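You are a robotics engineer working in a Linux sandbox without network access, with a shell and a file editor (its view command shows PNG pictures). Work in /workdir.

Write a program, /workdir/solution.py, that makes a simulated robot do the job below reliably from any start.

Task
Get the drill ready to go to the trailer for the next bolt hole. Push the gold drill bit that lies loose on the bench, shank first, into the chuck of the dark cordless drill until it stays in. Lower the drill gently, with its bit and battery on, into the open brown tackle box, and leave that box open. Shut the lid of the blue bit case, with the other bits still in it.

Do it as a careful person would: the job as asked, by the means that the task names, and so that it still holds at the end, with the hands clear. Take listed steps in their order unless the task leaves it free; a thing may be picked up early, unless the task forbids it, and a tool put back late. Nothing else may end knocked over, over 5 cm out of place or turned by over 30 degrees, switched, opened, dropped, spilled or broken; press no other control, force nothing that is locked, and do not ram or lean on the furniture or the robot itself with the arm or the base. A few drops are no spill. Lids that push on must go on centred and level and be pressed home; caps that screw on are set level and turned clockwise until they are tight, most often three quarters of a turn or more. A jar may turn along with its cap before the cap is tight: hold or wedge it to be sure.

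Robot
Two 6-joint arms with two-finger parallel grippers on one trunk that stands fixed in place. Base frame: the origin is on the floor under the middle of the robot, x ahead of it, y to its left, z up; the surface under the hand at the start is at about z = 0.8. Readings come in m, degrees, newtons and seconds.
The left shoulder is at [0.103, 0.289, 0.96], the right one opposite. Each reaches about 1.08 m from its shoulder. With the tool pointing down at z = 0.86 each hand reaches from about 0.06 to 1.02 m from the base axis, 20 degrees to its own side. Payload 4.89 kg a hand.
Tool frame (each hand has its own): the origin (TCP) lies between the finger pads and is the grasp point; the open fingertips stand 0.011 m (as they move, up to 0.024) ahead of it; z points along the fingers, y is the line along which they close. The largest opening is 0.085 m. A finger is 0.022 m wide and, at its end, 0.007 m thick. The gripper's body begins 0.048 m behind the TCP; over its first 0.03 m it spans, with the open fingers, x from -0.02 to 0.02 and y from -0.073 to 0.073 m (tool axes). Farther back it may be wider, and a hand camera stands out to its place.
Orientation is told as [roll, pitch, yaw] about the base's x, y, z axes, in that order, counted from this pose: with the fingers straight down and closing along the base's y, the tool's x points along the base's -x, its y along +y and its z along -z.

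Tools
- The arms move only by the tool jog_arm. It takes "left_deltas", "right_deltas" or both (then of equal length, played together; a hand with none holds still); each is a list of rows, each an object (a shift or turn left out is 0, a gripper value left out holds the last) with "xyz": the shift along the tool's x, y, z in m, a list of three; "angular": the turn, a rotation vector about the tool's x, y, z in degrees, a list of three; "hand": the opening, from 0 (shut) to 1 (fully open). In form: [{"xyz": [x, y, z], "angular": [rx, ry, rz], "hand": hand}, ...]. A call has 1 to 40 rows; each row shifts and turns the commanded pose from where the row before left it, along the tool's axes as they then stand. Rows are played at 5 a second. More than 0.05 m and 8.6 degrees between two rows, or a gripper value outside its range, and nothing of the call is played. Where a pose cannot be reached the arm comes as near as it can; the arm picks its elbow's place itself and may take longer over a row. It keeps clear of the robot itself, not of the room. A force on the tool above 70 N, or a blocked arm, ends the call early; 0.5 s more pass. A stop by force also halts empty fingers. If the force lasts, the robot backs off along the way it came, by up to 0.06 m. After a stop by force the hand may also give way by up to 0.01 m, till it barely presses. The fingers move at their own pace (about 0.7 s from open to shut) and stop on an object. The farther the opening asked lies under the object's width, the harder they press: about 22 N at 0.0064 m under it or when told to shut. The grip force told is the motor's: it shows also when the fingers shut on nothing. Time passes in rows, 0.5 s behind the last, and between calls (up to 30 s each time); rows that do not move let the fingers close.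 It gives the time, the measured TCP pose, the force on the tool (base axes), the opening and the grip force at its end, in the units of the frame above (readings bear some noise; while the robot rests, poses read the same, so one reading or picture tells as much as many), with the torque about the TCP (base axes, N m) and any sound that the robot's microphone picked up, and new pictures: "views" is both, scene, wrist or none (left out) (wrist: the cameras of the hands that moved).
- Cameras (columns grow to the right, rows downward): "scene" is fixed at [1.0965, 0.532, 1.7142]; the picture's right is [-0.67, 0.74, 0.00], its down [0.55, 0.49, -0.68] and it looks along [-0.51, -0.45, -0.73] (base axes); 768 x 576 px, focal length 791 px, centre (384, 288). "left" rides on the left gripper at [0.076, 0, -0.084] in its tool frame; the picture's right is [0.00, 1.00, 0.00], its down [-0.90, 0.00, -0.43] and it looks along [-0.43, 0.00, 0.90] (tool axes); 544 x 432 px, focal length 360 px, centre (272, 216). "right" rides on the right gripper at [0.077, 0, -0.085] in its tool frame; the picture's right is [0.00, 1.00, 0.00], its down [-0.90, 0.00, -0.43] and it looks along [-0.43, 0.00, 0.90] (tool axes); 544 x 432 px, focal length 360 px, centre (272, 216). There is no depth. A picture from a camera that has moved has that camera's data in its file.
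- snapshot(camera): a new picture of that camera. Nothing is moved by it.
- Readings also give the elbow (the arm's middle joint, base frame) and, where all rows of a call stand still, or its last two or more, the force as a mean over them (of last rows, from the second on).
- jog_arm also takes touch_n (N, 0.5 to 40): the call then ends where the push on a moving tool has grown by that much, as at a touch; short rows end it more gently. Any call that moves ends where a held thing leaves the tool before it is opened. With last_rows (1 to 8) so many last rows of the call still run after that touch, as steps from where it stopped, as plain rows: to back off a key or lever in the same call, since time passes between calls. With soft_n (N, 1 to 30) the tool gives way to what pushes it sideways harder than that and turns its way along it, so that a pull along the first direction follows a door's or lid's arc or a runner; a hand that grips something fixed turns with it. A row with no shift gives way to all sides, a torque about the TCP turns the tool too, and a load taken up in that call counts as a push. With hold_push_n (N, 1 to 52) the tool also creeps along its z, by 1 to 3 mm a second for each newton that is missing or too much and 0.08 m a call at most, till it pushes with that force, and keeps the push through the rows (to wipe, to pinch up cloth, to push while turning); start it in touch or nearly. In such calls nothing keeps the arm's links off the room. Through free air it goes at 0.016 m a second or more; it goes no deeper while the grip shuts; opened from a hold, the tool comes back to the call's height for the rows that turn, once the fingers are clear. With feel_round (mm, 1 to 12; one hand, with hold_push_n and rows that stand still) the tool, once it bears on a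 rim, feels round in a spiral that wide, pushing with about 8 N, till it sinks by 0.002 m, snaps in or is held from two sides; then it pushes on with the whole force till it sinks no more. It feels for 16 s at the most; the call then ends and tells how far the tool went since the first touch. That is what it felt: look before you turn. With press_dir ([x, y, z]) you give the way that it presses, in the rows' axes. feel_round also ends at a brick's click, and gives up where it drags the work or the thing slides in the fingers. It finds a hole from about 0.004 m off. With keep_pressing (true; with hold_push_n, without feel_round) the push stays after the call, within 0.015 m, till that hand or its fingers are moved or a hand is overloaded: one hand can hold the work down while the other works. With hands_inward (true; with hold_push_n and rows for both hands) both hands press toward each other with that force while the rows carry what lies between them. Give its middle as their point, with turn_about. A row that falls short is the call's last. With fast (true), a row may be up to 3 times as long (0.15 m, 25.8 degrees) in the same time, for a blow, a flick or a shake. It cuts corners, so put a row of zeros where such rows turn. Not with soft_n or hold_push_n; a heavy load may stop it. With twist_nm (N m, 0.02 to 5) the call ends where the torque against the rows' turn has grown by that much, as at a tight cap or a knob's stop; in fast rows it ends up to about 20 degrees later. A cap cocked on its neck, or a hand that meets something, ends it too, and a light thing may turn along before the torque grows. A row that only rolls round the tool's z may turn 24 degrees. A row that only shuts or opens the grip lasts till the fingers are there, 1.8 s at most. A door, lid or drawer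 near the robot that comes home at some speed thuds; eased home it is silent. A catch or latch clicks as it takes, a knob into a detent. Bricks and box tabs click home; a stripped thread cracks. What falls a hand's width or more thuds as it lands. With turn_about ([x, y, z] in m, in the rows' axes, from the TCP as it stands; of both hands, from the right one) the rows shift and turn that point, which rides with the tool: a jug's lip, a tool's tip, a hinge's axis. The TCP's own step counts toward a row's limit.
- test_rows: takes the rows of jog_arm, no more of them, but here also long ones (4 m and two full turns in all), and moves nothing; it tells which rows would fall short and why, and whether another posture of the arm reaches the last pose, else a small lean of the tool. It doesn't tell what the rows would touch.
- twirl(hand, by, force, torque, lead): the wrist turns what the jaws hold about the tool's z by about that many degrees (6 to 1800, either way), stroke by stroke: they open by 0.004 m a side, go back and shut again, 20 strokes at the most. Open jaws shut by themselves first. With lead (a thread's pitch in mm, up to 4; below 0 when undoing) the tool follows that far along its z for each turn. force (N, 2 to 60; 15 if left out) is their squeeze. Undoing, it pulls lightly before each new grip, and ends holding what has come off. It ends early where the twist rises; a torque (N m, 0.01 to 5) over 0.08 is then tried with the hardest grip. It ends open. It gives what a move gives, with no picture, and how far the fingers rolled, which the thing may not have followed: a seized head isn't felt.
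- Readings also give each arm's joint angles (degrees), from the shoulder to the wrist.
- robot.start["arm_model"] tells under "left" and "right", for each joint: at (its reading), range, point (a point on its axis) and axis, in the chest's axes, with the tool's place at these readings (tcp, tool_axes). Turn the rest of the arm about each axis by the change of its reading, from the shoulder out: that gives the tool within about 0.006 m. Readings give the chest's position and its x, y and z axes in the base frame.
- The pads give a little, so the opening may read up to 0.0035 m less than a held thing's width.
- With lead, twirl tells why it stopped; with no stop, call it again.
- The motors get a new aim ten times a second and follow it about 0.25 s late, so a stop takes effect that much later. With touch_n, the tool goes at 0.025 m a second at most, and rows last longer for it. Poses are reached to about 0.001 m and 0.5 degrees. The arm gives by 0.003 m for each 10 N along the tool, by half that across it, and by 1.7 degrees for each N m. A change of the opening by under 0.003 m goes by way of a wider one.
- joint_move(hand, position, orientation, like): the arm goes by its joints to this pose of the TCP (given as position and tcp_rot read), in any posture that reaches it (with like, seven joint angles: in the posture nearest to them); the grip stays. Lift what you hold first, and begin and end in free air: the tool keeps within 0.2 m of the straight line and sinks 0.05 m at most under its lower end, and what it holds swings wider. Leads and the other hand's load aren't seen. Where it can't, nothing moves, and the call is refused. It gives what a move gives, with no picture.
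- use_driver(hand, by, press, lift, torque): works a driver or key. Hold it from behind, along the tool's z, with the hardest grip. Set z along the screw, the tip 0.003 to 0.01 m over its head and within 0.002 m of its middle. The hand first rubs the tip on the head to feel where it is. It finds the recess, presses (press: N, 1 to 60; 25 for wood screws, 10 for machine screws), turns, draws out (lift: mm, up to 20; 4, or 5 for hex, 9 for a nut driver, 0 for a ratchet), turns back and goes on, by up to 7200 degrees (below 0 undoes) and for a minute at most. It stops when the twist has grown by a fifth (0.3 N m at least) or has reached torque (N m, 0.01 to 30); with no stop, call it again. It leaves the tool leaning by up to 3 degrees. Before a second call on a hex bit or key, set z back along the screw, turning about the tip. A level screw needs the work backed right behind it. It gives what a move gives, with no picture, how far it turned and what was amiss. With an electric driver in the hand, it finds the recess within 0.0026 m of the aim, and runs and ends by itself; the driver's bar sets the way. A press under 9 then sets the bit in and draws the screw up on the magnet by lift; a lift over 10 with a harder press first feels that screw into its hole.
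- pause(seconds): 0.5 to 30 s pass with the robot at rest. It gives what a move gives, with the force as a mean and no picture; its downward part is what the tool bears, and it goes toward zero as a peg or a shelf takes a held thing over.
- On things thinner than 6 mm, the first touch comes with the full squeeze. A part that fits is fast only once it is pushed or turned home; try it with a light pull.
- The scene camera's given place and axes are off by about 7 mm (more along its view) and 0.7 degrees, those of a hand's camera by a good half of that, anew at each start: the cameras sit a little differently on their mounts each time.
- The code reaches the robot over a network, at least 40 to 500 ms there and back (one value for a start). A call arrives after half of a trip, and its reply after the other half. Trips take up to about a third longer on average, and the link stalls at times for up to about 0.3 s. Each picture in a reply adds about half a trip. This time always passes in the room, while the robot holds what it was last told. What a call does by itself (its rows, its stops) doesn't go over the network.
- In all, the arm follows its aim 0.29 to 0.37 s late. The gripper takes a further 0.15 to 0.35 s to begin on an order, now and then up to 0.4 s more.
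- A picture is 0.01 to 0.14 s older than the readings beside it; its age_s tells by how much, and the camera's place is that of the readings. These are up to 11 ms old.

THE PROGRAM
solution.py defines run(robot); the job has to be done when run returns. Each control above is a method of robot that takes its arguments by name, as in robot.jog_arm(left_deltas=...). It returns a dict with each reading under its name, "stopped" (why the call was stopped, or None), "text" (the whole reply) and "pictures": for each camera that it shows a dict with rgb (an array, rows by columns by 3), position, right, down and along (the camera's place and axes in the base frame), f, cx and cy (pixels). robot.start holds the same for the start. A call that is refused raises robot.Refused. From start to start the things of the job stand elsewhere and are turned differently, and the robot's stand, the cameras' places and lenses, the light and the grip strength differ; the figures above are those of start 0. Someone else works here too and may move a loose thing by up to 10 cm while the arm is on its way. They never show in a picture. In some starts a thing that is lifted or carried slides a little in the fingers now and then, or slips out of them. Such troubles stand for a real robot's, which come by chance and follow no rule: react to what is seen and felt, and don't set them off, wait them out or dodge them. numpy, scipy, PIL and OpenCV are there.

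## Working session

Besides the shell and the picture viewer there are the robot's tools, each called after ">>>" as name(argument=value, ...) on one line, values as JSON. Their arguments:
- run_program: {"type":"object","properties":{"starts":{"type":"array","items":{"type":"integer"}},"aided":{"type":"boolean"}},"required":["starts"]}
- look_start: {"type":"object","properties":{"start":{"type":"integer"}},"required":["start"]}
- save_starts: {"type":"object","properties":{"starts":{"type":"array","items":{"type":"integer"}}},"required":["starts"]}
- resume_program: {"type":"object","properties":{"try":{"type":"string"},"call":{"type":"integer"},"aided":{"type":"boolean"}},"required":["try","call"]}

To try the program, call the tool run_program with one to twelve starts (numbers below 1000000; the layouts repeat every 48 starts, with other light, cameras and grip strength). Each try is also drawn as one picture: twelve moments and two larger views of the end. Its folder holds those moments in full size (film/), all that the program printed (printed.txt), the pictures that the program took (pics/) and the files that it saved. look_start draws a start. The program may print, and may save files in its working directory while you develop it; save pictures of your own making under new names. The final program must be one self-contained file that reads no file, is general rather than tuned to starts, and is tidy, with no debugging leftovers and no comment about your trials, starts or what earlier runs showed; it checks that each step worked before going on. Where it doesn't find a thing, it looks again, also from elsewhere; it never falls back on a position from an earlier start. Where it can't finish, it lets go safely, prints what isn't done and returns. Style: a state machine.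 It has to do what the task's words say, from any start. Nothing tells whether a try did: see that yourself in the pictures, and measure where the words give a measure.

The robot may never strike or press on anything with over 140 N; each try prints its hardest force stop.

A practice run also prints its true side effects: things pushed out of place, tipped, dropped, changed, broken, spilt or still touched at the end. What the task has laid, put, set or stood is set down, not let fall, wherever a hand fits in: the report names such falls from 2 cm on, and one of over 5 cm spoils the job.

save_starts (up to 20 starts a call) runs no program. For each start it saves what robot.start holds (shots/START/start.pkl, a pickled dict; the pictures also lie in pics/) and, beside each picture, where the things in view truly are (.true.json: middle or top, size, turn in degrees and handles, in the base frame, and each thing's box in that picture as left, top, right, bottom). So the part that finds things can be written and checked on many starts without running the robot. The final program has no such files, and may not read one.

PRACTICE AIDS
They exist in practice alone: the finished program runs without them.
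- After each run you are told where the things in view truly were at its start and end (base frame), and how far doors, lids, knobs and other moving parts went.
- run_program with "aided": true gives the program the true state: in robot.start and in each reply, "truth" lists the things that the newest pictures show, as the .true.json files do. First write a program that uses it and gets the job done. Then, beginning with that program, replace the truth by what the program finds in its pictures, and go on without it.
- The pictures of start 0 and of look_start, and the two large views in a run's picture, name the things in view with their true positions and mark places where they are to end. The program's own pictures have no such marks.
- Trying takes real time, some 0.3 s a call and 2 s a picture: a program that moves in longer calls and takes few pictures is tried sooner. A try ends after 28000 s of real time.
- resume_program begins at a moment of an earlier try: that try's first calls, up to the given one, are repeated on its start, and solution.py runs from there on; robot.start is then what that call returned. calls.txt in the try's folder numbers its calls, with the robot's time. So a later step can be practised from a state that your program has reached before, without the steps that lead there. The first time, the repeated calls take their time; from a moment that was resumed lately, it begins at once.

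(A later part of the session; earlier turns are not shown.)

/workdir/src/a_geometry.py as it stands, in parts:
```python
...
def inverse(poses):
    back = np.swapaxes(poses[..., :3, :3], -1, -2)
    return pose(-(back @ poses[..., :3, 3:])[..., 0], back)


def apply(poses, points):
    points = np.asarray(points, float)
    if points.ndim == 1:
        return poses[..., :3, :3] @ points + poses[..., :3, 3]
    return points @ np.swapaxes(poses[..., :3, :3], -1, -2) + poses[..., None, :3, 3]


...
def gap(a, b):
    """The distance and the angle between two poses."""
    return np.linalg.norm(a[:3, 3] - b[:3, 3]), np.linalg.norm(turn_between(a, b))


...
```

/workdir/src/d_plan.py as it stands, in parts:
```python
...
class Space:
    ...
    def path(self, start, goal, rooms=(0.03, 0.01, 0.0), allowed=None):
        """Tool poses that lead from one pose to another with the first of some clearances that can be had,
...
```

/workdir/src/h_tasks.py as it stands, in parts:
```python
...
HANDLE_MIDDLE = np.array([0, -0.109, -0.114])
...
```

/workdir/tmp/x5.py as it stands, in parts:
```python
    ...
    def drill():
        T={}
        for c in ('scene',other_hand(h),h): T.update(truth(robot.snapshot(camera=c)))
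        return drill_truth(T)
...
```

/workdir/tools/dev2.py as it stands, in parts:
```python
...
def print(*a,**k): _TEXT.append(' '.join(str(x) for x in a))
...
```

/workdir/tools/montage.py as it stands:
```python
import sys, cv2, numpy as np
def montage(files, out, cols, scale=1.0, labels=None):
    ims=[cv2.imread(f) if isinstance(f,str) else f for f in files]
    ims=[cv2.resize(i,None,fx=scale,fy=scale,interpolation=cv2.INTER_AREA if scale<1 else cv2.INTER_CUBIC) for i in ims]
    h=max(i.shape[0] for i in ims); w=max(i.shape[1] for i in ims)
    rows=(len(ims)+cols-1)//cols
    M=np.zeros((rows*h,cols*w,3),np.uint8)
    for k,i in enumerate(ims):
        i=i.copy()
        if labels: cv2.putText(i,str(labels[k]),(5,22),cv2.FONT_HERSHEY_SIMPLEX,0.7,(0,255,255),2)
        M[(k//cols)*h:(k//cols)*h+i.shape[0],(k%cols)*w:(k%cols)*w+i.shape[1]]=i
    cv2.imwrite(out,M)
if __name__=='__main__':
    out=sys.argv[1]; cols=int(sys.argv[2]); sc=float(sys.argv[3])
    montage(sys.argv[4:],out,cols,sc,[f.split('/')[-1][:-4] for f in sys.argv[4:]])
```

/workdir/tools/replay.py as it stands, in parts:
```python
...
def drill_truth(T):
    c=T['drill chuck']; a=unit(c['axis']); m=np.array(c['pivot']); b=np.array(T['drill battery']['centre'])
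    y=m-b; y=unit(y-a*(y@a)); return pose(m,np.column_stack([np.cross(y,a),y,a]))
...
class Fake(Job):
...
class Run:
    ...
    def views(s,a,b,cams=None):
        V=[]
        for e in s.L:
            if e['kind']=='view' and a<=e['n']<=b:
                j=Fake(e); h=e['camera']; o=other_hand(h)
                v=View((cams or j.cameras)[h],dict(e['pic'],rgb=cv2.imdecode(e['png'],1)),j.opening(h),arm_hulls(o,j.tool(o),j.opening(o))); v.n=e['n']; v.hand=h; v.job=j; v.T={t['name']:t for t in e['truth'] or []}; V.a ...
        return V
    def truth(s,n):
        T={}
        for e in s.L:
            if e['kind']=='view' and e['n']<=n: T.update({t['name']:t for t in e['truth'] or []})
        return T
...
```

```bash
cd /workdir && cat src/f_views.py src/g_find.py
```

```text
# ======================================================================================
# Pictures: their geometry, and what each pixel's colour says about the surface it shows.
# ======================================================================================

SURFACES = ("floor", "bench", "box", "case", "drill", "wood")
# For each surface: log of green, of red over green and of blue over green, then their spreads.
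TINTS = np.array([(5.18, 0.032, -0.063, 0.22, 0.018, 0.022),
                  (4.76, 0.076, -0.124, 0.21, 0.026, 0.036),
                  (4.41, 0.128, -0.118, 0.23, 0.020, 0.031),
                  (4.57, -0.170, 0.010, 0.26, 0.070, 0.060),
                  (4.40, 0.001, -0.006, 0.30, 0.023, 0.038),
                  (4.81, 0.157, -0.336, 0.33, 0.013, 0.034)], np.float32)
BLACK_LEVEL = np.array([-11.9, -15.6, -2.0], np.float32)


def tints(rgb, blur):
    logs = np.log(np.maximum(cv2.GaussianBlur(rgb.astype(np.float32), (0, 0), blur) - BLACK_LEVEL, 12))
    return np.stack([logs[..., 1], logs[..., 0] - logs[..., 1], logs[..., 2] - logs[..., 1]], axis=-1)


def likelihoods(tint):
    """How well a tint suits each surface, along a new first axis."""
    return np.stack([(1 + (tint - row[:3]) ** 2 @ (0.25 / row[3:] ** 2)) ** -3.5 / row[3:].prod() for row in TINTS])


def colour_cast(views):
    """The shift of tint under which the views of one camera suit the surfaces best."""
    seen = np.vstack([view.tint[::12, ::12][view.hidden[::12, ::12] == 0] for view in views])
    best = np.zeros(3, np.float32)
    for step in (0.018, 0.004):
        casts = [best + step * np.float32([0, a, b]) for a, b in itertools.product(range(-4, 5), repeat=2)]
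        best = max(casts, key=lambda cast: np.log(likelihoods(seen - cast).sum(axis=0) + 20).sum())
    return best


def grey(rgb, blur):
    return cv2.GaussianBlur(rgb.astype(np.float32).mean(axis=2), (0, 0), blur) + 10


def sample(image, pixels):
    return map_coordinates(image, [pixels[..., 1], pixels[..., 0]], order=1, mode="nearest")


def peak_of(values, steps):
    """For each row of values, the step at the middle of its highest peak."""
    weights = np.maximum(values - 0.6 * values.max(axis=1, keepdims=True), 0) + 1e-9
    weights *= np.abs(steps - steps[values.argmax(axis=1), None]) < 3
    return weights @ steps / weights.sum(axis=1)


def corners(solid):
    frame, half, _ = solid
    return apply(frame, list(itertools.product(*[(-h, h) for h in half])))


def finger_hulls(tool, opening):
    half, tip = opening / 2, fingertip(opening)
    rim = ((half - 0.002, tip), (half + 0.012, tip), (half - 0.002, -0.07), (half + 0.04, -0.05))
    return [apply(tool, [(x, side * y, z) for x in (-0.013, 0.0125) for y, z in rim]) for side in (-1, 1)]


def arm_hulls(hand, tool, opening):
    return finger_hulls(tool, opening) + [corners(solid) for solid in arm_blocks(hand, tool)[:-1]]


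class Camera:
    """How a hand's camera sits on its tool, and its colour cast."""

    def __init__(self):
        self.mount, self.cast = CAMERA_MOUNT, np.zeros(3, np.float32)


class View:
    """A hand camera's picture. `hidden` marks where the robot itself is in the way."""

    def __init__(self, camera, picture, opening, in_the_way):
        self.camera, self.rgb = camera, np.asarray(picture["rgb"], np.uint8)
        axes = np.column_stack([picture[key] for key in ("right", "down", "along")])
        self.tool = pose(picture["position"], Rotation.from_matrix(axes).as_matrix()) @ inverse(CAMERA_MOUNT)
        self.focal, self.middle = picture["f"], np.array([picture["cx"], picture["cy"]]) - 0.5
        self.size = np.array(self.rgb.shape[1::-1])
        self.tint = tints(self.rgb, 1.0)
        self.robot_hulls = finger_hulls(self.tool, opening) + in_the_way

    @property
    def frame(self):
        return self.tool @ self.camera.mount

    def hidden(self):
        return self.mask(self.robot_hulls)

    def shares(self):
        """For each surface, how likely each pixel is to show it."""
        likely = likelihoods(self.tint - self.camera.cast)
        likely[0] += 1
        tint = tints(self.rgb, 0.6) - self.camera.cast
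        golden = np.clip((0.25 * tint[..., 0] - tint[..., 2] - 1.28) / 0.3, 0, 1)
        return dict(zip(SURFACES, likely / likely.sum(axis=0)), bit=golden)

    def project(self, points):
        """The pixels of points; those behind the camera land far outside the picture."""
        seen = apply(inverse(self.frame), points)
        return self.middle + self.focal * seen[..., :2] / np.maximum(seen[..., 2:], 1e-5)

    def shows(self, pixels, border=2):
        return np.all((pixels >= border) & (pixels <= self.size - 1 - border), axis=-1)

    def rays(self, pixels):
        flat = (np.asarray(pixels, float) - self.middle) / self.focal
        return unit(np.concatenate([flat, np.ones_like(flat[..., :1])], axis=-1) @ self.frame[:3, :3].T)

    def on_level(self, pixels, z):
        """Where the rays of pixels meet the level plane at a height."""
        rays, origin = self.rays(pixels), self.frame[:3, 3]
        return origin + rays * (z - origin[2]) / np.minimum(rays[..., 2:], -1e-3)

    def mask(self, hulls, shrink=1):
        """The pixels that hulls cover, in the picture shrunk by a factor."""
        mask, back = np.zeros(self.size[::-1] // shrink, np.uint8), inverse(self.frame)
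        for hull in hulls:
            seen = apply(back, hull)
            ahead, behind = seen[seen[:, 2] > 0.02], seen[seen[:, 2] <= 0.02]
            if len(ahead):
                share = (ahead[:, None, 2:] - 0.02) / (ahead[:, None, 2:] - behind[:, 2:])
                seen = np.vstack([ahead, (ahead[:, None] + share * (behind - ahead[:, None])).reshape(-1, 3)])
                pixels = (self.middle + 0.5 + self.focal * seen[:, :2] / seen[:, 2:]) / shrink - 0.5
                cv2.fillConvexPoly(mask, cv2.convexHull(np.round(pixels * 8).astype(np.int32)), 1, shift=3)
        return mask

    def from_above(self, images, corner, cell, size):
        """Images of this view laid onto the level plane through a corner, and the warp that does so."""
        plan = np.column_stack([(cell, 0, 0, 0), (0, cell, 0, 0), (*corner, 1)])
        lens = np.column_stack([self.focal * EX, self.focal * EY, (*self.middle, 1), np.zeros(3)])
        warp = lens @ inverse(self.frame) @ plan
        return [cv2.warpPerspective(image, warp, size, flags=cv2.WARP_INVERSE_MAP + cv2.INTER_LINEAR)
                for image in images], warp

    def descent(self):
        """For each pixel, the sine of the angle at which its ray goes down."""
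        return -self.rays(np.indices(self.size).T)[..., 2].astype(np.float32)


# ======================================================================================
# Calibration of the hand cameras.
# ======================================================================================

MOUNT_ERROR = np.array([0.003, 0.003, 0.005, 0.35, 0.35, 0.35])
STRIP_X, STRIP_Y, STRIP_Z, STRIP_ASIDE = 0.011, (0.0435, 0.04855), (-0.0262, 0.0075), -0.0007


class Calibration:
    """Finds how the cameras truly sit: from the bright strips on the open fingers, and from the
    pattern of the bench top as seen from several sides."""

    def __init__(self, cameras):
        self.cameras, self.values = list(cameras), np.zeros(12)
        self.strips, self.patterns, self.matches = [], [], []

    def add_fingers(self, views):
        """Takes in one camera's views with fully open fingers: blended, they keep the fingers and blur the rest."""
        view, image = views[0], np.mean([np.log(grey(view.rgb, 0.8)) for view in views], axis=0)
        (inner, outer), (near, far) = STRIP_Y, STRIP_Z
        edges = ([(inner, z, -1, 0) for z in np.linspace(near + 0.003, far - 0.002, 10)]
                 + [(outer, z, 1, 0) for z in np.linspace(near + 0.003, far - 0.009, 8)]
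                 + [(y, near, 0, -1) for y in np.linspace(inner + 0.0015, outer - 0.0015, 5)])
        points = apply(view.tool, [(STRIP_X, side * y + STRIP_ASIDE, z) for side in (-1, 1) for y, z, _, _ in edges])
        outward = np.array([(0, side * y, z) for side in (-1, 1) for _, _, y, z in edges]) @ view.tool[:3, :3].T
        along = np.cross(outward, view.tool[:3, 0])
        shifts = np.array(list(itertools.product(np.arange(-0.015, 0.0151, 0.001), repeat=3)))[:, None]
        inside, outside = (sample(image, view.project(points + k * outward + shifts)) for k in (-0.0012, 0.0012))
        contrast = np.minimum(inside - outside, 0.6).mean(axis=1)
        if contrast.max() > 0.25:
            spots = points + shifts[contrast.argmax()]
            pixels = view.project(spots)
            normals = unit(view.project(spots + 1e-4 * along) - pixels)[:, ::-1] * (1, -1)
            normals *= np.sign(np.sum(normals * (view.project(spots + 1e-4 * outward) - pixels), axis=1))[:, None]
            steps = np.arange(-6.5, 6.6, 0.25)
            profiles = sample(np.exp(image), pixels[:, None] + steps[:, None] * normals[:, None])
            pixels += peak_of(profiles[:, :-4] - profiles[:, 4:], steps[2:-2])[:, None] * normals
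            self.strips.append((view, points, along, pixels))

    def add_bench(self, view, bare):
        """Takes in a view, with a mask of where it shows the bare bench top."""
        (flat, valid), warp = view.from_above([np.log(grey(view.rgb, 0.6)), bare & (view.descent > 0.62)],
                                              (0.15, -0.55, BENCH_Z), 0.0015, (700, 740))
        pattern = cv2.GaussianBlur(flat, (0, 0), 1.3) - cv2.GaussianBlur(flat, (0, 0), 4)
        valid = cv2.erode(valid, np.ones((27, 27), np.uint8), borderValue=0)
        for earlier, other, also, other_warp in self.patterns[:10]:
            cells = self.same_spots(pattern, other, valid & also)
            if len(cells):
                self.matches.append((view, cv2.perspectiveTransform(cells[:, :1], warp)[:, 0],
                                     earlier, cv2.perspectiveTransform(cells[:, 1:], other_warp)[:, 0]))
        self.patterns.append((view, pattern, valid, warp))

    @staticmethod
    def same_spots(one, other, valid):
        """Pairs of cells that show the same spot in two patterns."""
        spots = cv2.goodFeaturesToTrack(one, 40, 0.02, 14, mask=valid, blockSize=15) if valid.any() else None
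        pairs = []
        for x, y in [] if spots is None else spots[:, 0].astype(int):
            likeness = cv2.matchTemplate(cv2.getRectSubPix(other, (45, 45), (int(x), int(y))),
                                         one[y - 12:y + 13, x - 12:x + 13], cv2.TM_CCOEFF_NORMED)
            _, best, _, (u, v) = cv2.minMaxLoc(likeness)
            if best > 0.75 and 0 < u < 20 and 0 < v < 20:
                near = likeness[v - 1:v + 2, u - 1:u + 2].astype(float)
                slope = np.array([near[1, 2] - near[1, 0], near[2, 1] - near[0, 1]]) / 2
                cross = (near[2, 2] + near[0, 0] - near[0, 2] - near[2, 0]) / 4
                bend = -np.array([[near[1, 2] + near[1, 0] - 2 * best, cross],
                                  [cross, near[2, 1] + near[0, 1] - 2 * best]])
                if np.linalg.eigvalsh(bend)[0] > 0.015:
                    pairs.append([(x, y), (x + u - 10, y + v - 10) + np.linalg.solve(bend, slope)])
        return np.array(pairs, float)

    def misfits(self, values):
        for camera, own in zip(self.cameras, values.reshape(2, 6) * MOUNT_ERROR):
            camera.mount = CAMERA_MOUNT @ nudge(own)
        misfits = [0.7 * values]
        for view, points, along, pixels in self.strips:
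            expected = view.project(points)
            way, off = unit(view.project(points + 1e-4 * along) - expected), pixels - expected
            misfits.append((off[:, 0] * way[:, 1] - off[:, 1] * way[:, 0]) / 0.3)
        for one, pixels, other, others in self.matches:
            apart = one.on_level(pixels, BENCH_Z) - other.on_level(others, BENCH_Z)
            misfits.append(apart[:, :2].ravel() / (0.0003 * np.sqrt(4 + len(apart))))
        return np.concatenate(misfits)

    def solve(self):
        self.values = least_squares(self.misfits, self.values, loss="soft_l1", max_nfev=25).x
        self.misfits(self.values)


# ======================================================================================
# Finding things: a coarse search by colour among voxels, then a fit of outlines to edges.
# ======================================================================================

WORK_CORNER, WORK_SIZE = np.array([0.10, -0.60]), np.array([1.15, 1.25])
PLACE_STEPS = np.array([0.001, 0.001, 0.3, 0.5])


@dataclass(frozen=True)
class Thing:
    """A thing on the bench. `place` is (x, y, yaw), and for the case also its lid's angle;
    `rest` tells how it lies; `support` is the share of its outline that was seen."""

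    kind: str
    place: tuple
    rest: int = 0
    support: float = 0.0

    @property
    def frame(self):
        return placed(self.place[:3]) @ RESTS.get(self.kind, [np.eye(4)])[self.rest]

    @property
    def hulls(self):
        own = case_hulls(self.place[3]) if self.kind == "case" else HULLS[self.kind]
        frame = self.frame
        return [apply(frame, hull) for hull in own]

    @property
    def blocks(self):
        return moved(case_blocks(self.place[3]) if self.kind == "case" else BLOCKS[self.kind], self.frame)


RESTS = {"drill": DRILL_RESTS, "bit": BIT_RESTS}
HULLS = {"wood": BOARD_HULLS, "box": BOX_HULLS, "drill": DRILL_HULLS, "bit": [BIT_HULL]}
BLOCKS = {"wood": BENCH_BLOCKS, "box": BOX_BLOCKS, "drill": DRILL_BLOCKS + [DRILL_HANDLE], "bit": [BIT_BLOCK]}
FORMS = {"wood": [Thing("wood", (0, 0, 0))], "box": [Thing("box", (0, 0, 0))],
         "case": [Thing("case", (0, 0, 0, angle)) for angle in (112, 60, 0)],
         "drill": [Thing("drill", (0, 0, 0), rest) for rest in range(len(DRILL_RESTS))]}


def depth_in(hulls, points):
    """About how far points lie inside the union of hulls; below zero outside."""
    planes = [ConvexHull(hull).equations for hull in hulls]
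    return np.max([-(points @ p[:, :3].T + p[:, 3]).max(axis=-1) for p in planes], axis=0)


def evidence(view, kind):
    """For each pixel, how much its colour speaks for and against a thing. Other things, which
    may stand in front of it, count for little."""
    shares, shown = view.shares, 1 - view.hidden
    bare = shares["floor"] + shares["bench"]
    return shares[kind] * shown, (bare + 0.3 * (1 - bare - shares[kind])) * shown


def working_end(wood, cell, size):
    """The cells of the floor plan that lie on the end of the bench where the work is done."""
    cells = np.pad(WORK_CORNER + cell * np.indices(size).T, ((0, 0), (0, 0), (0, 1)))
    return np.all(np.abs(apply(inverse(wood.frame), cells)[..., :2] - (0.25, -0.45)) < (0.40, 0.45), axis=-1)


def candidates(kind, views, wood, cell=0.01):
    """The places, best first, where a thing's shape is best filled with its colour in all views;
    once the bench is known, only those on its working end."""
    size = tuple(np.round(WORK_SIZE / cell).astype(int).tolist())
    top = max(hull[:, 2].max() for hull in FORMS[kind][0].hulls)
    levels = BENCH_Z + 0.01 + (top - BENCH_Z) * np.array([0, 0.1, 0.22, 0.36, 0.55, 0.8])
    volume = np.zeros((len(levels), 2) + size[::-1], np.float32)
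    for view in views:
        images = [cv2.GaussianBlur(image * (view.descent > 0.1), (0, 0), 2) for image in evidence(view, kind)]
        for layer, z in zip(volume, levels):
            if view.frame[2, 3] > z + 0.03:
                layer += view.from_above(images, (*WORK_CORNER, z), cell, size)[0]
    volume = (volume[:, 0] + 0.03) / (volume[:, 0] + 2 * volume[:, 1] + 0.3)
    volume *= 1 if wood is None else working_end(wood, cell, size)
    found = []
    for form in FORMS[kind]:
        reach = int(min(0.5, max(np.linalg.norm(hull[:, :2], axis=1).max() for hull in form.hulls)) / cell) + 5
        x, y = np.meshgrid(*[cell * np.arange(-reach, reach + 1)] * 2)
        depth = np.array([depth_in(form.hulls, np.dstack([x, y, np.full_like(x, z)])) for z in levels])
        within = np.hypot(x, y) < cell * reach
        inside, around = within & (depth > -0.005), within & (depth < -0.012) & (depth > -0.04)
        kernels = (inside / inside.sum() - around / around.sum()).astype(np.float32)
        for yaw in np.arange(-180, 180, 7.5) if wood else np.arange(-90, 90, 3.0):
            spin = cv2.getRotationMatrix2D((reach, reach), -yaw, 1)
            scores = sum(cv2.filter2D(layer, -1, cv2.warpAffine(kernel, spin, x.shape), borderType=cv2.BORDER_CONSTANT)
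                         for layer, kernel in zip(volume, kernels) if kernel.any())
            _, score, _, at = cv2.minMaxLoc(scores)
            found.append((score, replace(form, place=(*WORK_CORNER + cell * np.array(at), yaw, *form.place[3:]))))
    distinct = []
    for _, thing in sorted(found, key=lambda pair: -pair[0]):
        if not any(thing.rest == other.rest and thing.place[3:] == other.place[3:]
                   and np.all(np.less(gap(thing.frame, other.frame), (0.08, 25))) for other in distinct):
            distinct.append(thing)
    return distinct


def on_edges(points, ends, shares):
    """The spots that lie given shares of the way between pairs of numbered points."""
    return points[ends[:, 0]] * (1 - shares) + points[ends[:, 1]] * shares


def outline(view, hulls, others, spacing=5):
    """Even points on the visible outline of hulls: for each, the two corners that it lies between
    (numbered through all hulls), its share of the way, and its outward normal in the picture."""
    points = np.vstack(hulls)
    pixels, ahead = view.project(points), apply(inverse(view.frame), points)[:, 2] > 0.03
    ends, shares, first = [np.zeros((0, 2), int)], [np.zeros(0)], 0
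    for hull in hulls:
        own = first + np.nonzero(ahead[first:first + len(hull)])[0]
        ring = own[cv2.convexHull(pixels[own].astype(np.float32), returnPoints=False)[:, 0]] if len(own) > 2 else []
        for a, b in zip(ring, np.roll(ring, -1)):
            count = min(200, int(np.linalg.norm(pixels[a] - pixels[b]) / spacing + 0.6))
            ends.append(np.tile((a, b), (count, 1)))
            shares.append((np.arange(count) + 0.5) / max(count, 1))
        first += len(hull)
    ends, shares = np.vstack(ends), np.concatenate(shares)[:, None]
    spots = on_edges(points, ends, shares)
    at = view.project(spots)
    normals = unit(pixels[ends[:, 1]] - pixels[ends[:, 0]])[:, ::-1] * (1, -1)
    keep = view.shows(at, 5) & (sample(view.mask(hulls), at + 2.5 * normals) == 0)
    keep &= sample(cv2.dilate(view.hidden, np.ones((7, 7), np.uint8)), at) == 0
    keep[keep] = ~blocked(view.frame[:3, 3], spots[keep], others)
    return ends[keep], shares[keep], at[keep], normals[keep]


def blocked(eye, points, hulls):
    """Whether a hull stands between the eye and each point."""
    out = np.zeros(len(points), bool)
    for hull in hulls:
        planes = ConvexHull(hull).equations
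        height, rate = planes[:, :3] @ eye + planes[:, 3], (points - eye) @ planes[:, :3].T + 1e-12
        enters = np.where(rate < 0, -height / rate, 0).max(axis=1, initial=0)
        out |= enters < np.where(rate > 0, -height / rate, 0.98).min(axis=1, initial=0.98)
    return out


def edges(view, share, pixels, normals, reach):
    """Along each normal, how far off a sharp edge with more of a surface inside than outside lies,
    and how plain it is, from 0 to 1."""
    steps = np.arange(-reach - 3, reach + 3.1, 0.5)
    spots = pixels[:, None] + steps[:, None] * normals[:, None]
    tint = np.stack([sample(view.tint[..., k], spots) for k in range(3)], axis=-1) * (1, 3, 3)
    sharp = np.linalg.norm(tint[:, 7:-5] - tint[:, 5:-7], axis=-1)
    own = sample(share, spots)
    drop = (own[:, :-12] + own[:, 2:-10] - own[:, 10:-2] - own[:, 12:]) / 2
    strength = sharp * np.maximum(drop + 0.1 * own[:, :-12], 0)
    nearness = 1 - 0.5 * (steps[6:-6] / reach) ** 2
    return peak_of(strength * nearness, steps[6:-6]), np.minimum(strength.max(axis=1) / 0.03, 1)


def fit_outline(hulls_of, values, views, share_of, others=(), reaches=(14, 8, 4, 3), firmness=0.02):
    """Moves hulls, which `hulls_of` gives for values of about a millimetre's effect each, until
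    their outline lies on the edges in the views. Gives the values and the share that lies on edges."""
    values, first = np.array(values, float), np.array(values, float)
    for reach in reaches:
        marks = []
        for view in views:
            ends, shares, pixels, normals = outline(view, hulls_of(values), others)
            off, plain = edges(view, share_of(view), pixels, normals, reach)
            marks.append((view, ends, shares, pixels + off[:, None] * normals, normals, plain))

        def offsets(trial):
            points = np.vstack(hulls_of(trial))
            return np.concatenate([np.sum((view.project(on_edges(points, ends, shares)) - found) * normals, axis=1)
                                   for view, ends, shares, found, normals, _ in marks])

        off, plain = offsets(values), np.concatenate([mark[-1] for mark in marks])
        if len(off) < 12:
            return values, 0.0
        slopes = np.column_stack([offsets(values + step) - off for step in np.eye(len(values))])
        change = np.zeros(len(values))
        for scale in np.linspace(reach, 0.25 * reach, 6):
            weighed = slopes.T * plain / (1 + ((off + slopes @ change) / scale) ** 2) ** 2
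            change = -np.linalg.solve(weighed @ slopes + firmness * np.eye(len(values)),
                                      weighed @ off + firmness * (values - first))
        values = values + change
    return values, float(np.mean(plain * (np.abs(off + slopes @ change) < 2)))


def refined(thing, views, others, **options):
    """A thing with its place fitted to the views; `others` are hulls that may hide it."""
    steps = PLACE_STEPS[:len(thing.place)]
    values, support = fit_outline(lambda v: replace(thing, place=tuple(v * steps)).hulls, thing.place / steps,
                                  views, lambda view: view.shares[thing.kind], others, **options)
    return replace(thing, place=tuple(values * steps), support=support)


def find(kind, views, wood=None, others=(), hints=()):
    """The place of a thing whose outline best holds its colour and lies on edges in the views."""
    balances = [cv2.resize(np.subtract(*evidence(view, kind)), None, fx=0.25, fy=0.25, interpolation=cv2.INTER_AREA)
                for view in views]

    def filling(thing):
        hulls = thing.hulls
        return sum(balance[view.mask(hulls, 4) > 0].sum() for view, balance in zip(views, balances))

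    def best_filled(thing):
        best = (filling(thing), thing)
        for step in ((0.04, 0.04, 12), (0.02, 0.02, 6), (0.01, 0.01, 3)):
            moves = np.vstack([np.diag(step), -np.diag(step)])
            moves[:, :2] = moves[:, :2] @ placed(thing.place[:3])[:2, :2].T
            for _ in range(12):
                near = [replace(thing, place=(*(best[1].place[:3] + move), *thing.place[3:])) for move in moves]
                better = max([best] + [(filling(other), other) for other in near], key=lambda pair: pair[0])
                if better is best:
                    break
                best = better
        return best[1]

    rough = candidates(kind, views, wood)[:4]
    if kind in ("box", "wood"):
        rough = [best_filled(thing) for thing in rough]
    if kind == "box":
        x, y, yaw = max(rough, key=filling).place
        rough += [best_filled(Thing(kind, (x, y, yaw + quarter))) for quarter in (90, 180, 270)]
    options = [refined(thing, views, others) for thing in sorted(rough, key=filling)[-4:]] + list(hints)
    return max(options, key=lambda thing: thing.support * max(filling(thing), 1))


def bare_bench(view, wood, hulls):
    """The pixels that show the bench top itself."""
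    covered = cv2.dilate(view.mask(hulls + wood.hulls) | view.hidden, np.ones((7, 7), np.uint8))
    return view.mask([apply(wood.frame, BENCH_TOP)]) & (1 - covered)


def find_bit(views, wood, others, cell=0.002):
    """The place on the bench that looks most like a golden bar, and how much it stands out."""
    size = tuple(np.round(WORK_SIZE / cell).astype(int).tolist())
    corner = (*WORK_CORNER, BENCH_Z + BIT_RADIUS)
    total, weight = np.zeros((2,) + size[::-1], np.float32)
    for view in views:
        bare = (bare_bench(view, wood, others) * view.descent ** 3).astype(np.float32)
        (golden, valid), _ = view.from_above([view.shares["bit"], bare], corner, cell, size)
        around = cv2.GaussianBlur(golden * valid, (0, 0), 6) / (cv2.GaussianBlur(valid, (0, 0), 6) + 1e-6)
        valid /= (view.frame[2, 3] - BENCH_Z) ** 2
        total += (golden - around) * valid
        weight += valid
    golden = total / (weight + 0.05) * working_end(wood, cell, size)
    x, y = np.meshgrid(*[cell * np.arange(-46, 47)] * 2)
    found = []
    for yaw in range(0, 180, 4):
        along, across = np.abs(apply(turn(EZ, -yaw), np.dstack([x, y, 0 * x]))).transpose(2, 0, 1)[:2]
        bar = np.clip((BIT_RADIUS - across) / cell + 0.5, 0, 1)
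        inside, beyond = bar * (along < BIT_LENGTH / 2), bar * (along > BIT_LENGTH / 2 + 0.004) * (along < 0.09)
        beside = (along < BIT_LENGTH / 2) * (across > 0.007) * (across < 0.013)
        kernel = inside / inside.sum() - 0.6 * beside / beside.sum() - 0.4 * beyond / beyond.sum()
        _, score, _, at = cv2.minMaxLoc(cv2.filter2D(golden, -1, kernel.astype(np.float32)))
        found.append((score, (*WORK_CORNER + cell * np.array(at), yaw)))
    score, place = max(found)
    return Thing("bit", place), score


def fluting(view, bit, start, end):
    """How much the brightness changes along a stretch of the bit: much on its flutes, little on its shank."""
    axis = apply(bit, np.linspace(start, end, 40)[:, None] * EZ)
    across = unit(np.cross(bit[:3, 2], axis[0] - view.frame[:3, 3]))
    pixels = view.project(axis + np.linspace(-0.6, 0.6, 5)[:, None, None] * BIT_RADIUS * across)
    seen = np.log(sample(grey(view.rgb, 0.5), pixels))
    return np.abs(seen[:, 4:] - seen[:, :-4]).mean()


def shank_first(bit, views, others):
    """The bit, turned end for end if its flutes are seen where its shank should be."""
    lead = 0.0
    for sign, stretch in ((1, (0.078, 0.110)), (-1, (0.006, 0.038))):
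        spots = apply(bit.frame, np.outer(np.linspace(*stretch, 5), EZ))
        seen = [fluting(view, bit.frame, *stretch) for view in views if in_sight(view, spots, others).all()]
        lead += sign * (np.mean(seen) if seen else 0.1)
    return bit if lead >= 0 else replace(bit, place=tuple(np.add(bit.place, (0, 0, 180))))


def in_sight(view, points, others):
    pixels = view.project(points)
    return view.shows(pixels) & (sample(view.hidden, pixels) == 0) & ~blocked(view.frame[:3, 3], points, others)


def bit_sign(drill, view, others):
    """How much yellower a view is where a bit would stand out of the chuck than on both sides of
    that line; zero if the view does not show it from the side."""
    spots = apply(drill, np.outer(np.linspace(0.015, 0.085, 16), EZ))
    across = np.cross(unit(spots[8] - view.frame[:3, 3]), drill[:3, 2])
    spots = spots[in_sight(view, spots, others)]
    if len(spots) < 8 or np.linalg.norm(across) < 0.3:
        return 0.0
    lines = spots + np.linspace(-0.02, 0.02, 41)[:, None, None] * unit(across)
    blue = sample(view.tint[..., 2], view.project(lines))
    return np.median(np.minimum(blue[:-18], blue[18:]) - blue[9:-9], axis=1).max()


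def hole_in(view, chuck):
    """Where in the plane of the chuck's mouth a view shows its black hole, and how plainly."""
    steps = np.arange(-24, 25) * 0.0005
    middles = np.array(list(itertools.product(steps, steps, [0.001])))
    image = np.log(grey(view.rgb, 0.6))
    disc, ring = (sample(image, view.project(apply(chuck, middles[:, None] + spindle((0, inner), (0, outer)))))
                  for inner, outer in ((0.0015, 0.0035), (0.0063, 0.008)))
    ring = np.minimum(ring, np.median(ring, axis=1, keepdims=True))
    contrast = ring.mean(axis=1) - ring.std(axis=1) / 2 - disc.mean(axis=1)
    return apply(chuck, middles[contrast.argmax()]), contrast.max()


def centred_on_hole(chuck, views):
    """The chuck's pose, shifted to where the lines of sight to its hole meet; None if no view shows it."""
    axis = chuck[:3, 2]
    weight, pull = 0.05 * np.eye(3) + 0.5 * np.outer(axis, axis), np.zeros(3)
    for view in views:
        hole, contrast = hole_in(view, chuck)
        ray = unit(hole - view.frame[:3, 3])
        if contrast > 0.25 and ray @ axis < -0.35:
            across = np.eye(3) - np.outer(ray, ray)
            weight, pull = weight + across, pull + across @ (hole - chuck[:3, 3])
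    return pose(np.linalg.solve(weight, pull)) @ chuck if pull.any() else None
```

```bash
cd /workdir && cat > tmp/r1.py <<'E'
exec(open('/workdir/tools/replay.py').read())
import os
rows=[]
for d in sorted(os.listdir('runs')):
    if d[:3] not in ('037','038','039','040') or not os.path.exists('runs/'+d+'/log.pkl'): continue
    try: R=Run(d)
    except Exception as e: continue
    st=[e for e in R.L if e['kind']=='state']
    for a,b in zip(st,st[1:]):
        if a['name']!='take_drill' or b['name']!='carry_drill': continue
        try:
            j0=Fake(a); j1=Fake(b)
        except Exception as e: print(d,e); continue
        V=R.views(a['n'],b['n'])
        T=R.truth(V[-1].n)
        if 'drill chuck' not in T or 'drill battery' not in T: continue
        F=drill_truth(T)
        def err(t):
            E=inverse(F)@t.frame; return np.linalg.norm(apply(E,HANDLE_MIDDLE)-HANDLE_MIDDLE)*1000, gap(E,np.eye(4))[1]
        e0,e1=err(j0.scene.drill),err(j1.scene.drill)
        print(d,a['n'],'rest',j0.scene.drill.rest,'before %.1fmm %.1fdeg sup %.2f | after %.1fmm %.1fdeg sup %.2f'%(*e0,j0.scene.drill.support,*e1,j1.scene.drill.support),len(V),flush=True)
E
python tmp/r1.py
```

```text
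037_start23 155 rest 0 before 3.5mm 0.5deg sup 0.90 | after 4.2mm 0.4deg sup 0.86 2
037_start26 34 rest 0 before 3.4mm 0.3deg sup 0.82 | after 4.1mm 0.4deg sup 0.84 2
037_start26 215 rest 0 before 1.3mm 0.6deg sup 0.80 | after 2.6mm 0.6deg sup 0.76 2
037_start27 34 rest 0 before 3.5mm 0.4deg sup 0.88 | after 4.4mm 0.4deg sup 0.90 2
037_start27 199 rest 0 before 2.3mm 0.1deg sup 0.82 | after 4.3mm 0.1deg sup 0.85 2
037_start29 171 rest 0 before 2.3mm 0.5deg sup 0.87 | after 4.1mm 0.3deg sup 0.87 2
037_start31 32 rest 0 before 4.3mm 0.5deg sup 0.84 | after 3.7mm 0.4deg sup 0.82 2
037_start31 201 rest 0 before 2.0mm 0.0deg sup 0.83 | after 4.2mm 0.0deg sup 0.87 2
037_start32 125 rest 0 before 3.1mm 0.6deg sup 0.89 | after 3.5mm 0.6deg sup 0.87 2
037_start34 33 rest 0 before 1.5mm 0.3deg sup 0.90 | after 2.2mm 0.3deg sup 0.86 2
037_start34 232 rest 0 before 2.2mm 0.5deg sup 0.82 | after 3.1mm 0.3deg sup 0.86 2
037_start35 185 rest 0 before 3.3mm 0.4deg sup 0.89 | after 4.3mm 0.4deg sup 0.83 2
037_start36 32 rest 0 before 4.1mm 0.4deg sup 0.84 | after 3.8mm 0.4deg sup 0.86 2
037_start36 193 rest 0 before 3.2mm 0.1deg sup 0.84 | after 3.0mm 0.1deg sup 0.85 2
037_start37 33 rest 0 before 4.2mm 0.3deg sup 0.88 | after 4.8mm 0.4deg sup 0.85 2
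037_start37 197 rest 0 before 1.1mm 0.3deg sup 0.85 | after 2.1mm 0.1deg sup 0.85 2
037_start38 192 rest 0 before 3.1mm 0.4deg sup 0.86 | after 3.7mm 0.5deg sup 0.87 2
037_start39 32 rest 0 before 2.4mm 0.5deg sup 0.85 | after 3.1mm 0.4deg sup 0.92 2
037_start39 143 rest 0 before 2.8mm 0.2deg sup 0.80 | after 3.4mm 0.1deg sup 0.89 2
037_start39 294 rest 0 before 2.5mm 0.2deg sup 0.80 | after 3.6mm 0.1deg sup 0.90 2
038_start40 356 rest 0 before 2.7mm 0.5deg sup 0.89 | after 3.2mm 0.4deg sup 0.76 2
038_start40 449 rest 0 before 3.1mm 0.2deg sup 0.81 | after 3.8mm 0.0deg sup 0.78 2
038_start41 335 rest 0 before 3.9mm 0.3deg sup 0.72 | after 3.6mm 0.3deg sup 0.88 2
038_start42 342 rest 0 before 4.8mm 0.5deg sup 0.82 | after 4.2mm 0.5deg sup 0.88 2
038_start43 281 rest 0 before 3.5mm 0.4deg sup 0.83 | after 4.2mm 0.4deg sup 0.84 2
038_start45 288 rest 0 before 1.2mm 0.6deg sup 0.74 | after 2.5mm 0.3deg sup 0.84 2
039_start48092 109 rest 0 before 1.2mm 0.2deg sup 0.84 | after 1.9mm 0.1deg sup 0.88 2
039_start48092 267 rest 0 before 1.8mm 0.6deg sup 0.83 | after 2.4mm 0.6deg sup 0.83 2
039_start48092 508 rest 0 before 5.1mm 0.4deg sup 0.76 | after 5.5mm 0.6deg sup 0.78 2
039_start48142 120 rest 0 before 3.3mm 0.3deg sup 0.83 | after 3.3mm 0.3deg sup 0.84 2
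039_start48191 130 rest 0 before 3.1mm 0.4deg sup 0.82 | after 3.8mm 0.4deg sup 0.86 2
039_start48192 123 rest 0 before 2.3mm 0.9deg sup 0.81 | after 3.0mm 0.6deg sup 0.85 2
039_start48241 118 rest 0 before 0.8mm 0.3deg sup 0.83 | after 2.2mm 0.2deg sup 0.85 2
039_start48290 34 rest 0 before 2.4mm 0.5deg sup 0.89 | after 3.4mm 0.4deg sup 0.88 2
039_start48290 255 rest 0 before 2.9mm 0.3deg sup 0.85 | after 2.3mm 0.2deg sup 0.86 2
039_start48339 160 rest 0 before 1.4mm 0.4deg sup 0.80 | after 0.4mm 0.5deg sup 0.74 2
039_start48339 319 rest 0 before 3.3mm 0.5deg sup 0.81 | after 4.5mm 0.4deg sup 0.84 2
039_start48388 33 rest 0 before 3.7mm 0.5deg sup 0.83 | after 4.3mm 0.5deg sup 0.86 2
039_start48388 200 rest 0 before 3.1mm 0.3deg sup 0.83 | after 3.4mm 0.3deg sup 0.88 2
039_start48437 32 rest 0 before 3.4mm 0.2deg sup 0.84 | after 2.9mm 0.2deg sup 0.85 2
039_start48437 191 rest 0 before 3.1mm 0.1deg sup 0.83 | after 3.3mm 0.1deg sup 0.84 2
039_start48486 34 rest 0 before 3.3mm 0.1deg sup 0.87 | after 2.9mm 0.2deg sup 0.88 2
039_start48486 199 rest 0 before 3.9mm 0.5deg sup 0.82 | after 5.7mm 0.5deg sup 0.86 2
039_start48553 34 rest 1 before 3.5mm 0.8deg sup 0.85 | after 1.5mm 0.5deg sup 0.51 2
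039_start48553 126 rest 3 before 0.5mm 0.4deg sup 0.94 | after 3.0mm 0.4deg sup 0.81 2
039_start48553 283 rest 0 before 3.0mm 0.4deg sup 0.83 | after 4.2mm 0.4deg sup 0.88 2
039_start48604 32 rest 1 before 4.0mm 0.4deg sup 0.83 | after 3.3mm 0.4deg sup 0.55 2
039_start48604 89 rest 3 before 1.5mm 0.3deg sup 0.91 | after 1.9mm 0.4deg sup 0.85 2
039_start48604 302 rest 0 before 1.5mm 0.4deg sup 0.81 | after 3.7mm 0.2deg sup 0.84 2
040_start48092 133 rest 0 before 1.0mm 0.2deg sup 0.84 | after 1.7mm 0.1deg sup 0.87 2
040_start48092 282 rest 0 before 2.8mm 0.6deg sup 0.82 | after 3.2mm 0.6deg sup 0.84 2
040_start48339 95 rest 0 before 1.8mm 0.2deg sup 0.76 | after 1.0mm 0.4deg sup 0.70 2
040_start48339 311 rest 0 before 2.3mm 0.4deg sup 0.83 | after 3.4mm 0.3deg sup 0.83 2
040_start96092 132 rest 0 before 5.0mm 0.3deg sup 0.85 | after 3.8mm 0.1deg sup 0.86 2
040_start96092 310 rest 0 before 5.4mm 0.3deg sup 0.81 | after 5.8mm 0.3deg sup 0.85 2
040_start96121 33 rest 1 before 3.7mm 0.9deg sup 0.83 | after 2.5mm 0.7deg sup 0.49 2
040_start96121 96 rest 3 before 2.4mm 0.4deg sup 0.93 | after 3.6mm 0.4deg sup 0.79 2
040_start96121 252 rest 0 before 1.1mm 0.3deg sup 0.84 | after 2.5mm 0.2deg sup 0.87 2
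040_start96170 31 rest 0 before 5.4mm 0.3deg sup 0.83 | after 5.0mm 0.4deg sup 0.86 2
040_start96170 173 rest 0 before 3.3mm 0.6deg sup 0.78 | after 3.1mm 0.5deg sup 0.82 2
040_start96224 31 rest 0 before 3.9mm 0.5deg sup 0.89 | after 4.7mm 0.5deg sup 0.90 2
040_start96224 187 rest 0 before 2.1mm 0.2deg sup 0.79 | after 2.9mm 0.2deg sup 0.88 2
040_start96273 33 rest 1 before 4.1mm 0.7deg sup 0.86 | after 3.9mm 0.5deg sup 0.51 2
040_start96273 98 rest 3 before 1.3mm 0.2deg sup 0.90 | after 1.7mm 0.0deg sup 0.63 2
040_start96273 271 rest 0 before 1.4mm 0.3deg sup 0.81 | after 2.5mm 0.3deg sup 0.81 2
040_start96331 147 rest 0 before 0.8mm 0.5deg sup 0.82 | after 2.5mm 0.3deg sup 0.87 2
040_start96343 33 rest 0 before 4.6mm 0.4deg sup 0.85 | after 3.8mm 0.5deg sup 0.84 2
040_start96343 239 rest 0 before 4.0mm 0.3deg sup 0.84 | after 6.1mm 0.3deg sup 0.80 2
040_start96392 122 rest 0 before 2.0mm 0.1deg sup 0.78 | after 2.8mm 0.2deg sup 0.83 2
040_start96472 130 rest 0 before 4.2mm 0.4deg sup 0.92 | after 5.1mm 0.4deg sup 0.85 2
040_start96521 138 rest 0 before 1.2mm 0.4deg sup 0.84 | after 2.3mm 0.2deg sup 0.90 2
```

```bash
cd /workdir && cat > tmp/r2.py <<'E'
exec(open('/workdir/tools/replay.py').read())
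import os
for d in sorted(os.listdir('runs')):
    if d[:3] not in ('037','038','039','040') or not os.path.exists('runs/'+d+'/log.pkl'): continue
    R=Run(d); last={}; out=[]; name=None
    for e in R.L:
        if e['kind']=='state': name=e['name']; continue
        for t in e['truth'] or []:
            if 'now' in t and t['name']!='blue bit case lid':
                if t['name'] in last and abs(last[t['name']]-t['now'])>(0.4 if abs(t['now'])>0.05 or abs(last[t['name']])>0.05 else 0.0005): out.append('%s %.3g->%.3g @%d %s'%(t['name'],last[t['name']],t['now'],e['n'],name))
                last[t['name']]=t['now']
    print(d,'; '.join(out))
print(last)
E
python tmp/r2.py
```

```text
037_start23 
037_start26 drill chuck 0->-0.5 @193 survey
037_start27 
037_start29 
037_start31 drill chuck -0.1->-2.8 @255 survey
037_start32 
037_start34 
037_start35 
037_start36 
037_start37 
037_start38 
037_start39 drill chuck -0->-0.6 @271 survey; drill chuck -0.6->0.1 @321 carry_drill
038_start40 tackle box lid 98->91.3 @382 carry_drill
038_start41 
038_start42 
038_start43 drill chuck -0->-0.5 @204 survey; tackle box lid 98->-0 @307 carry_drill
038_start44 
038_start45 
039_start48092 
039_start48142 
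039_start48191 drill chuck -0.1->0.5 @158 carry_drill
039_start48192 
039_start48241 
039_start48290 drill chuck -0->-0.5 @231 survey
039_start48339 
039_start48388 
039_start48437 
039_start48486 
039_start48553 drill chuck -6.1->-4 @150 carry_drill
039_start48604 drill chuck 1.4->0.1 @116 carry_drill
040_start48092 
040_start48339 
040_start96092 
040_start96121 drill chuck -6.3->-3.3 @121 carry_drill
040_start96170 
040_start96224 
040_start96273 drill chuck -2.1->12 @125 carry_drill; tackle box lid 98->96.6 @149 survey; tackle box lid 96.6->97 @332 survey
040_start96331 
040_start96343 
040_start96392 drill chuck -0->0.5 @100 survey
040_start96472 
040_start96521 
{'drill chuck': 0.1, 'drill trigger': -0.0, 'drill direction switch': 0.005, 'drill clutch ring': 0.0, 'blue bit case latch': 0.0, 'tackle box lid': 98.0, 'drill speed switch': 0.0}
```

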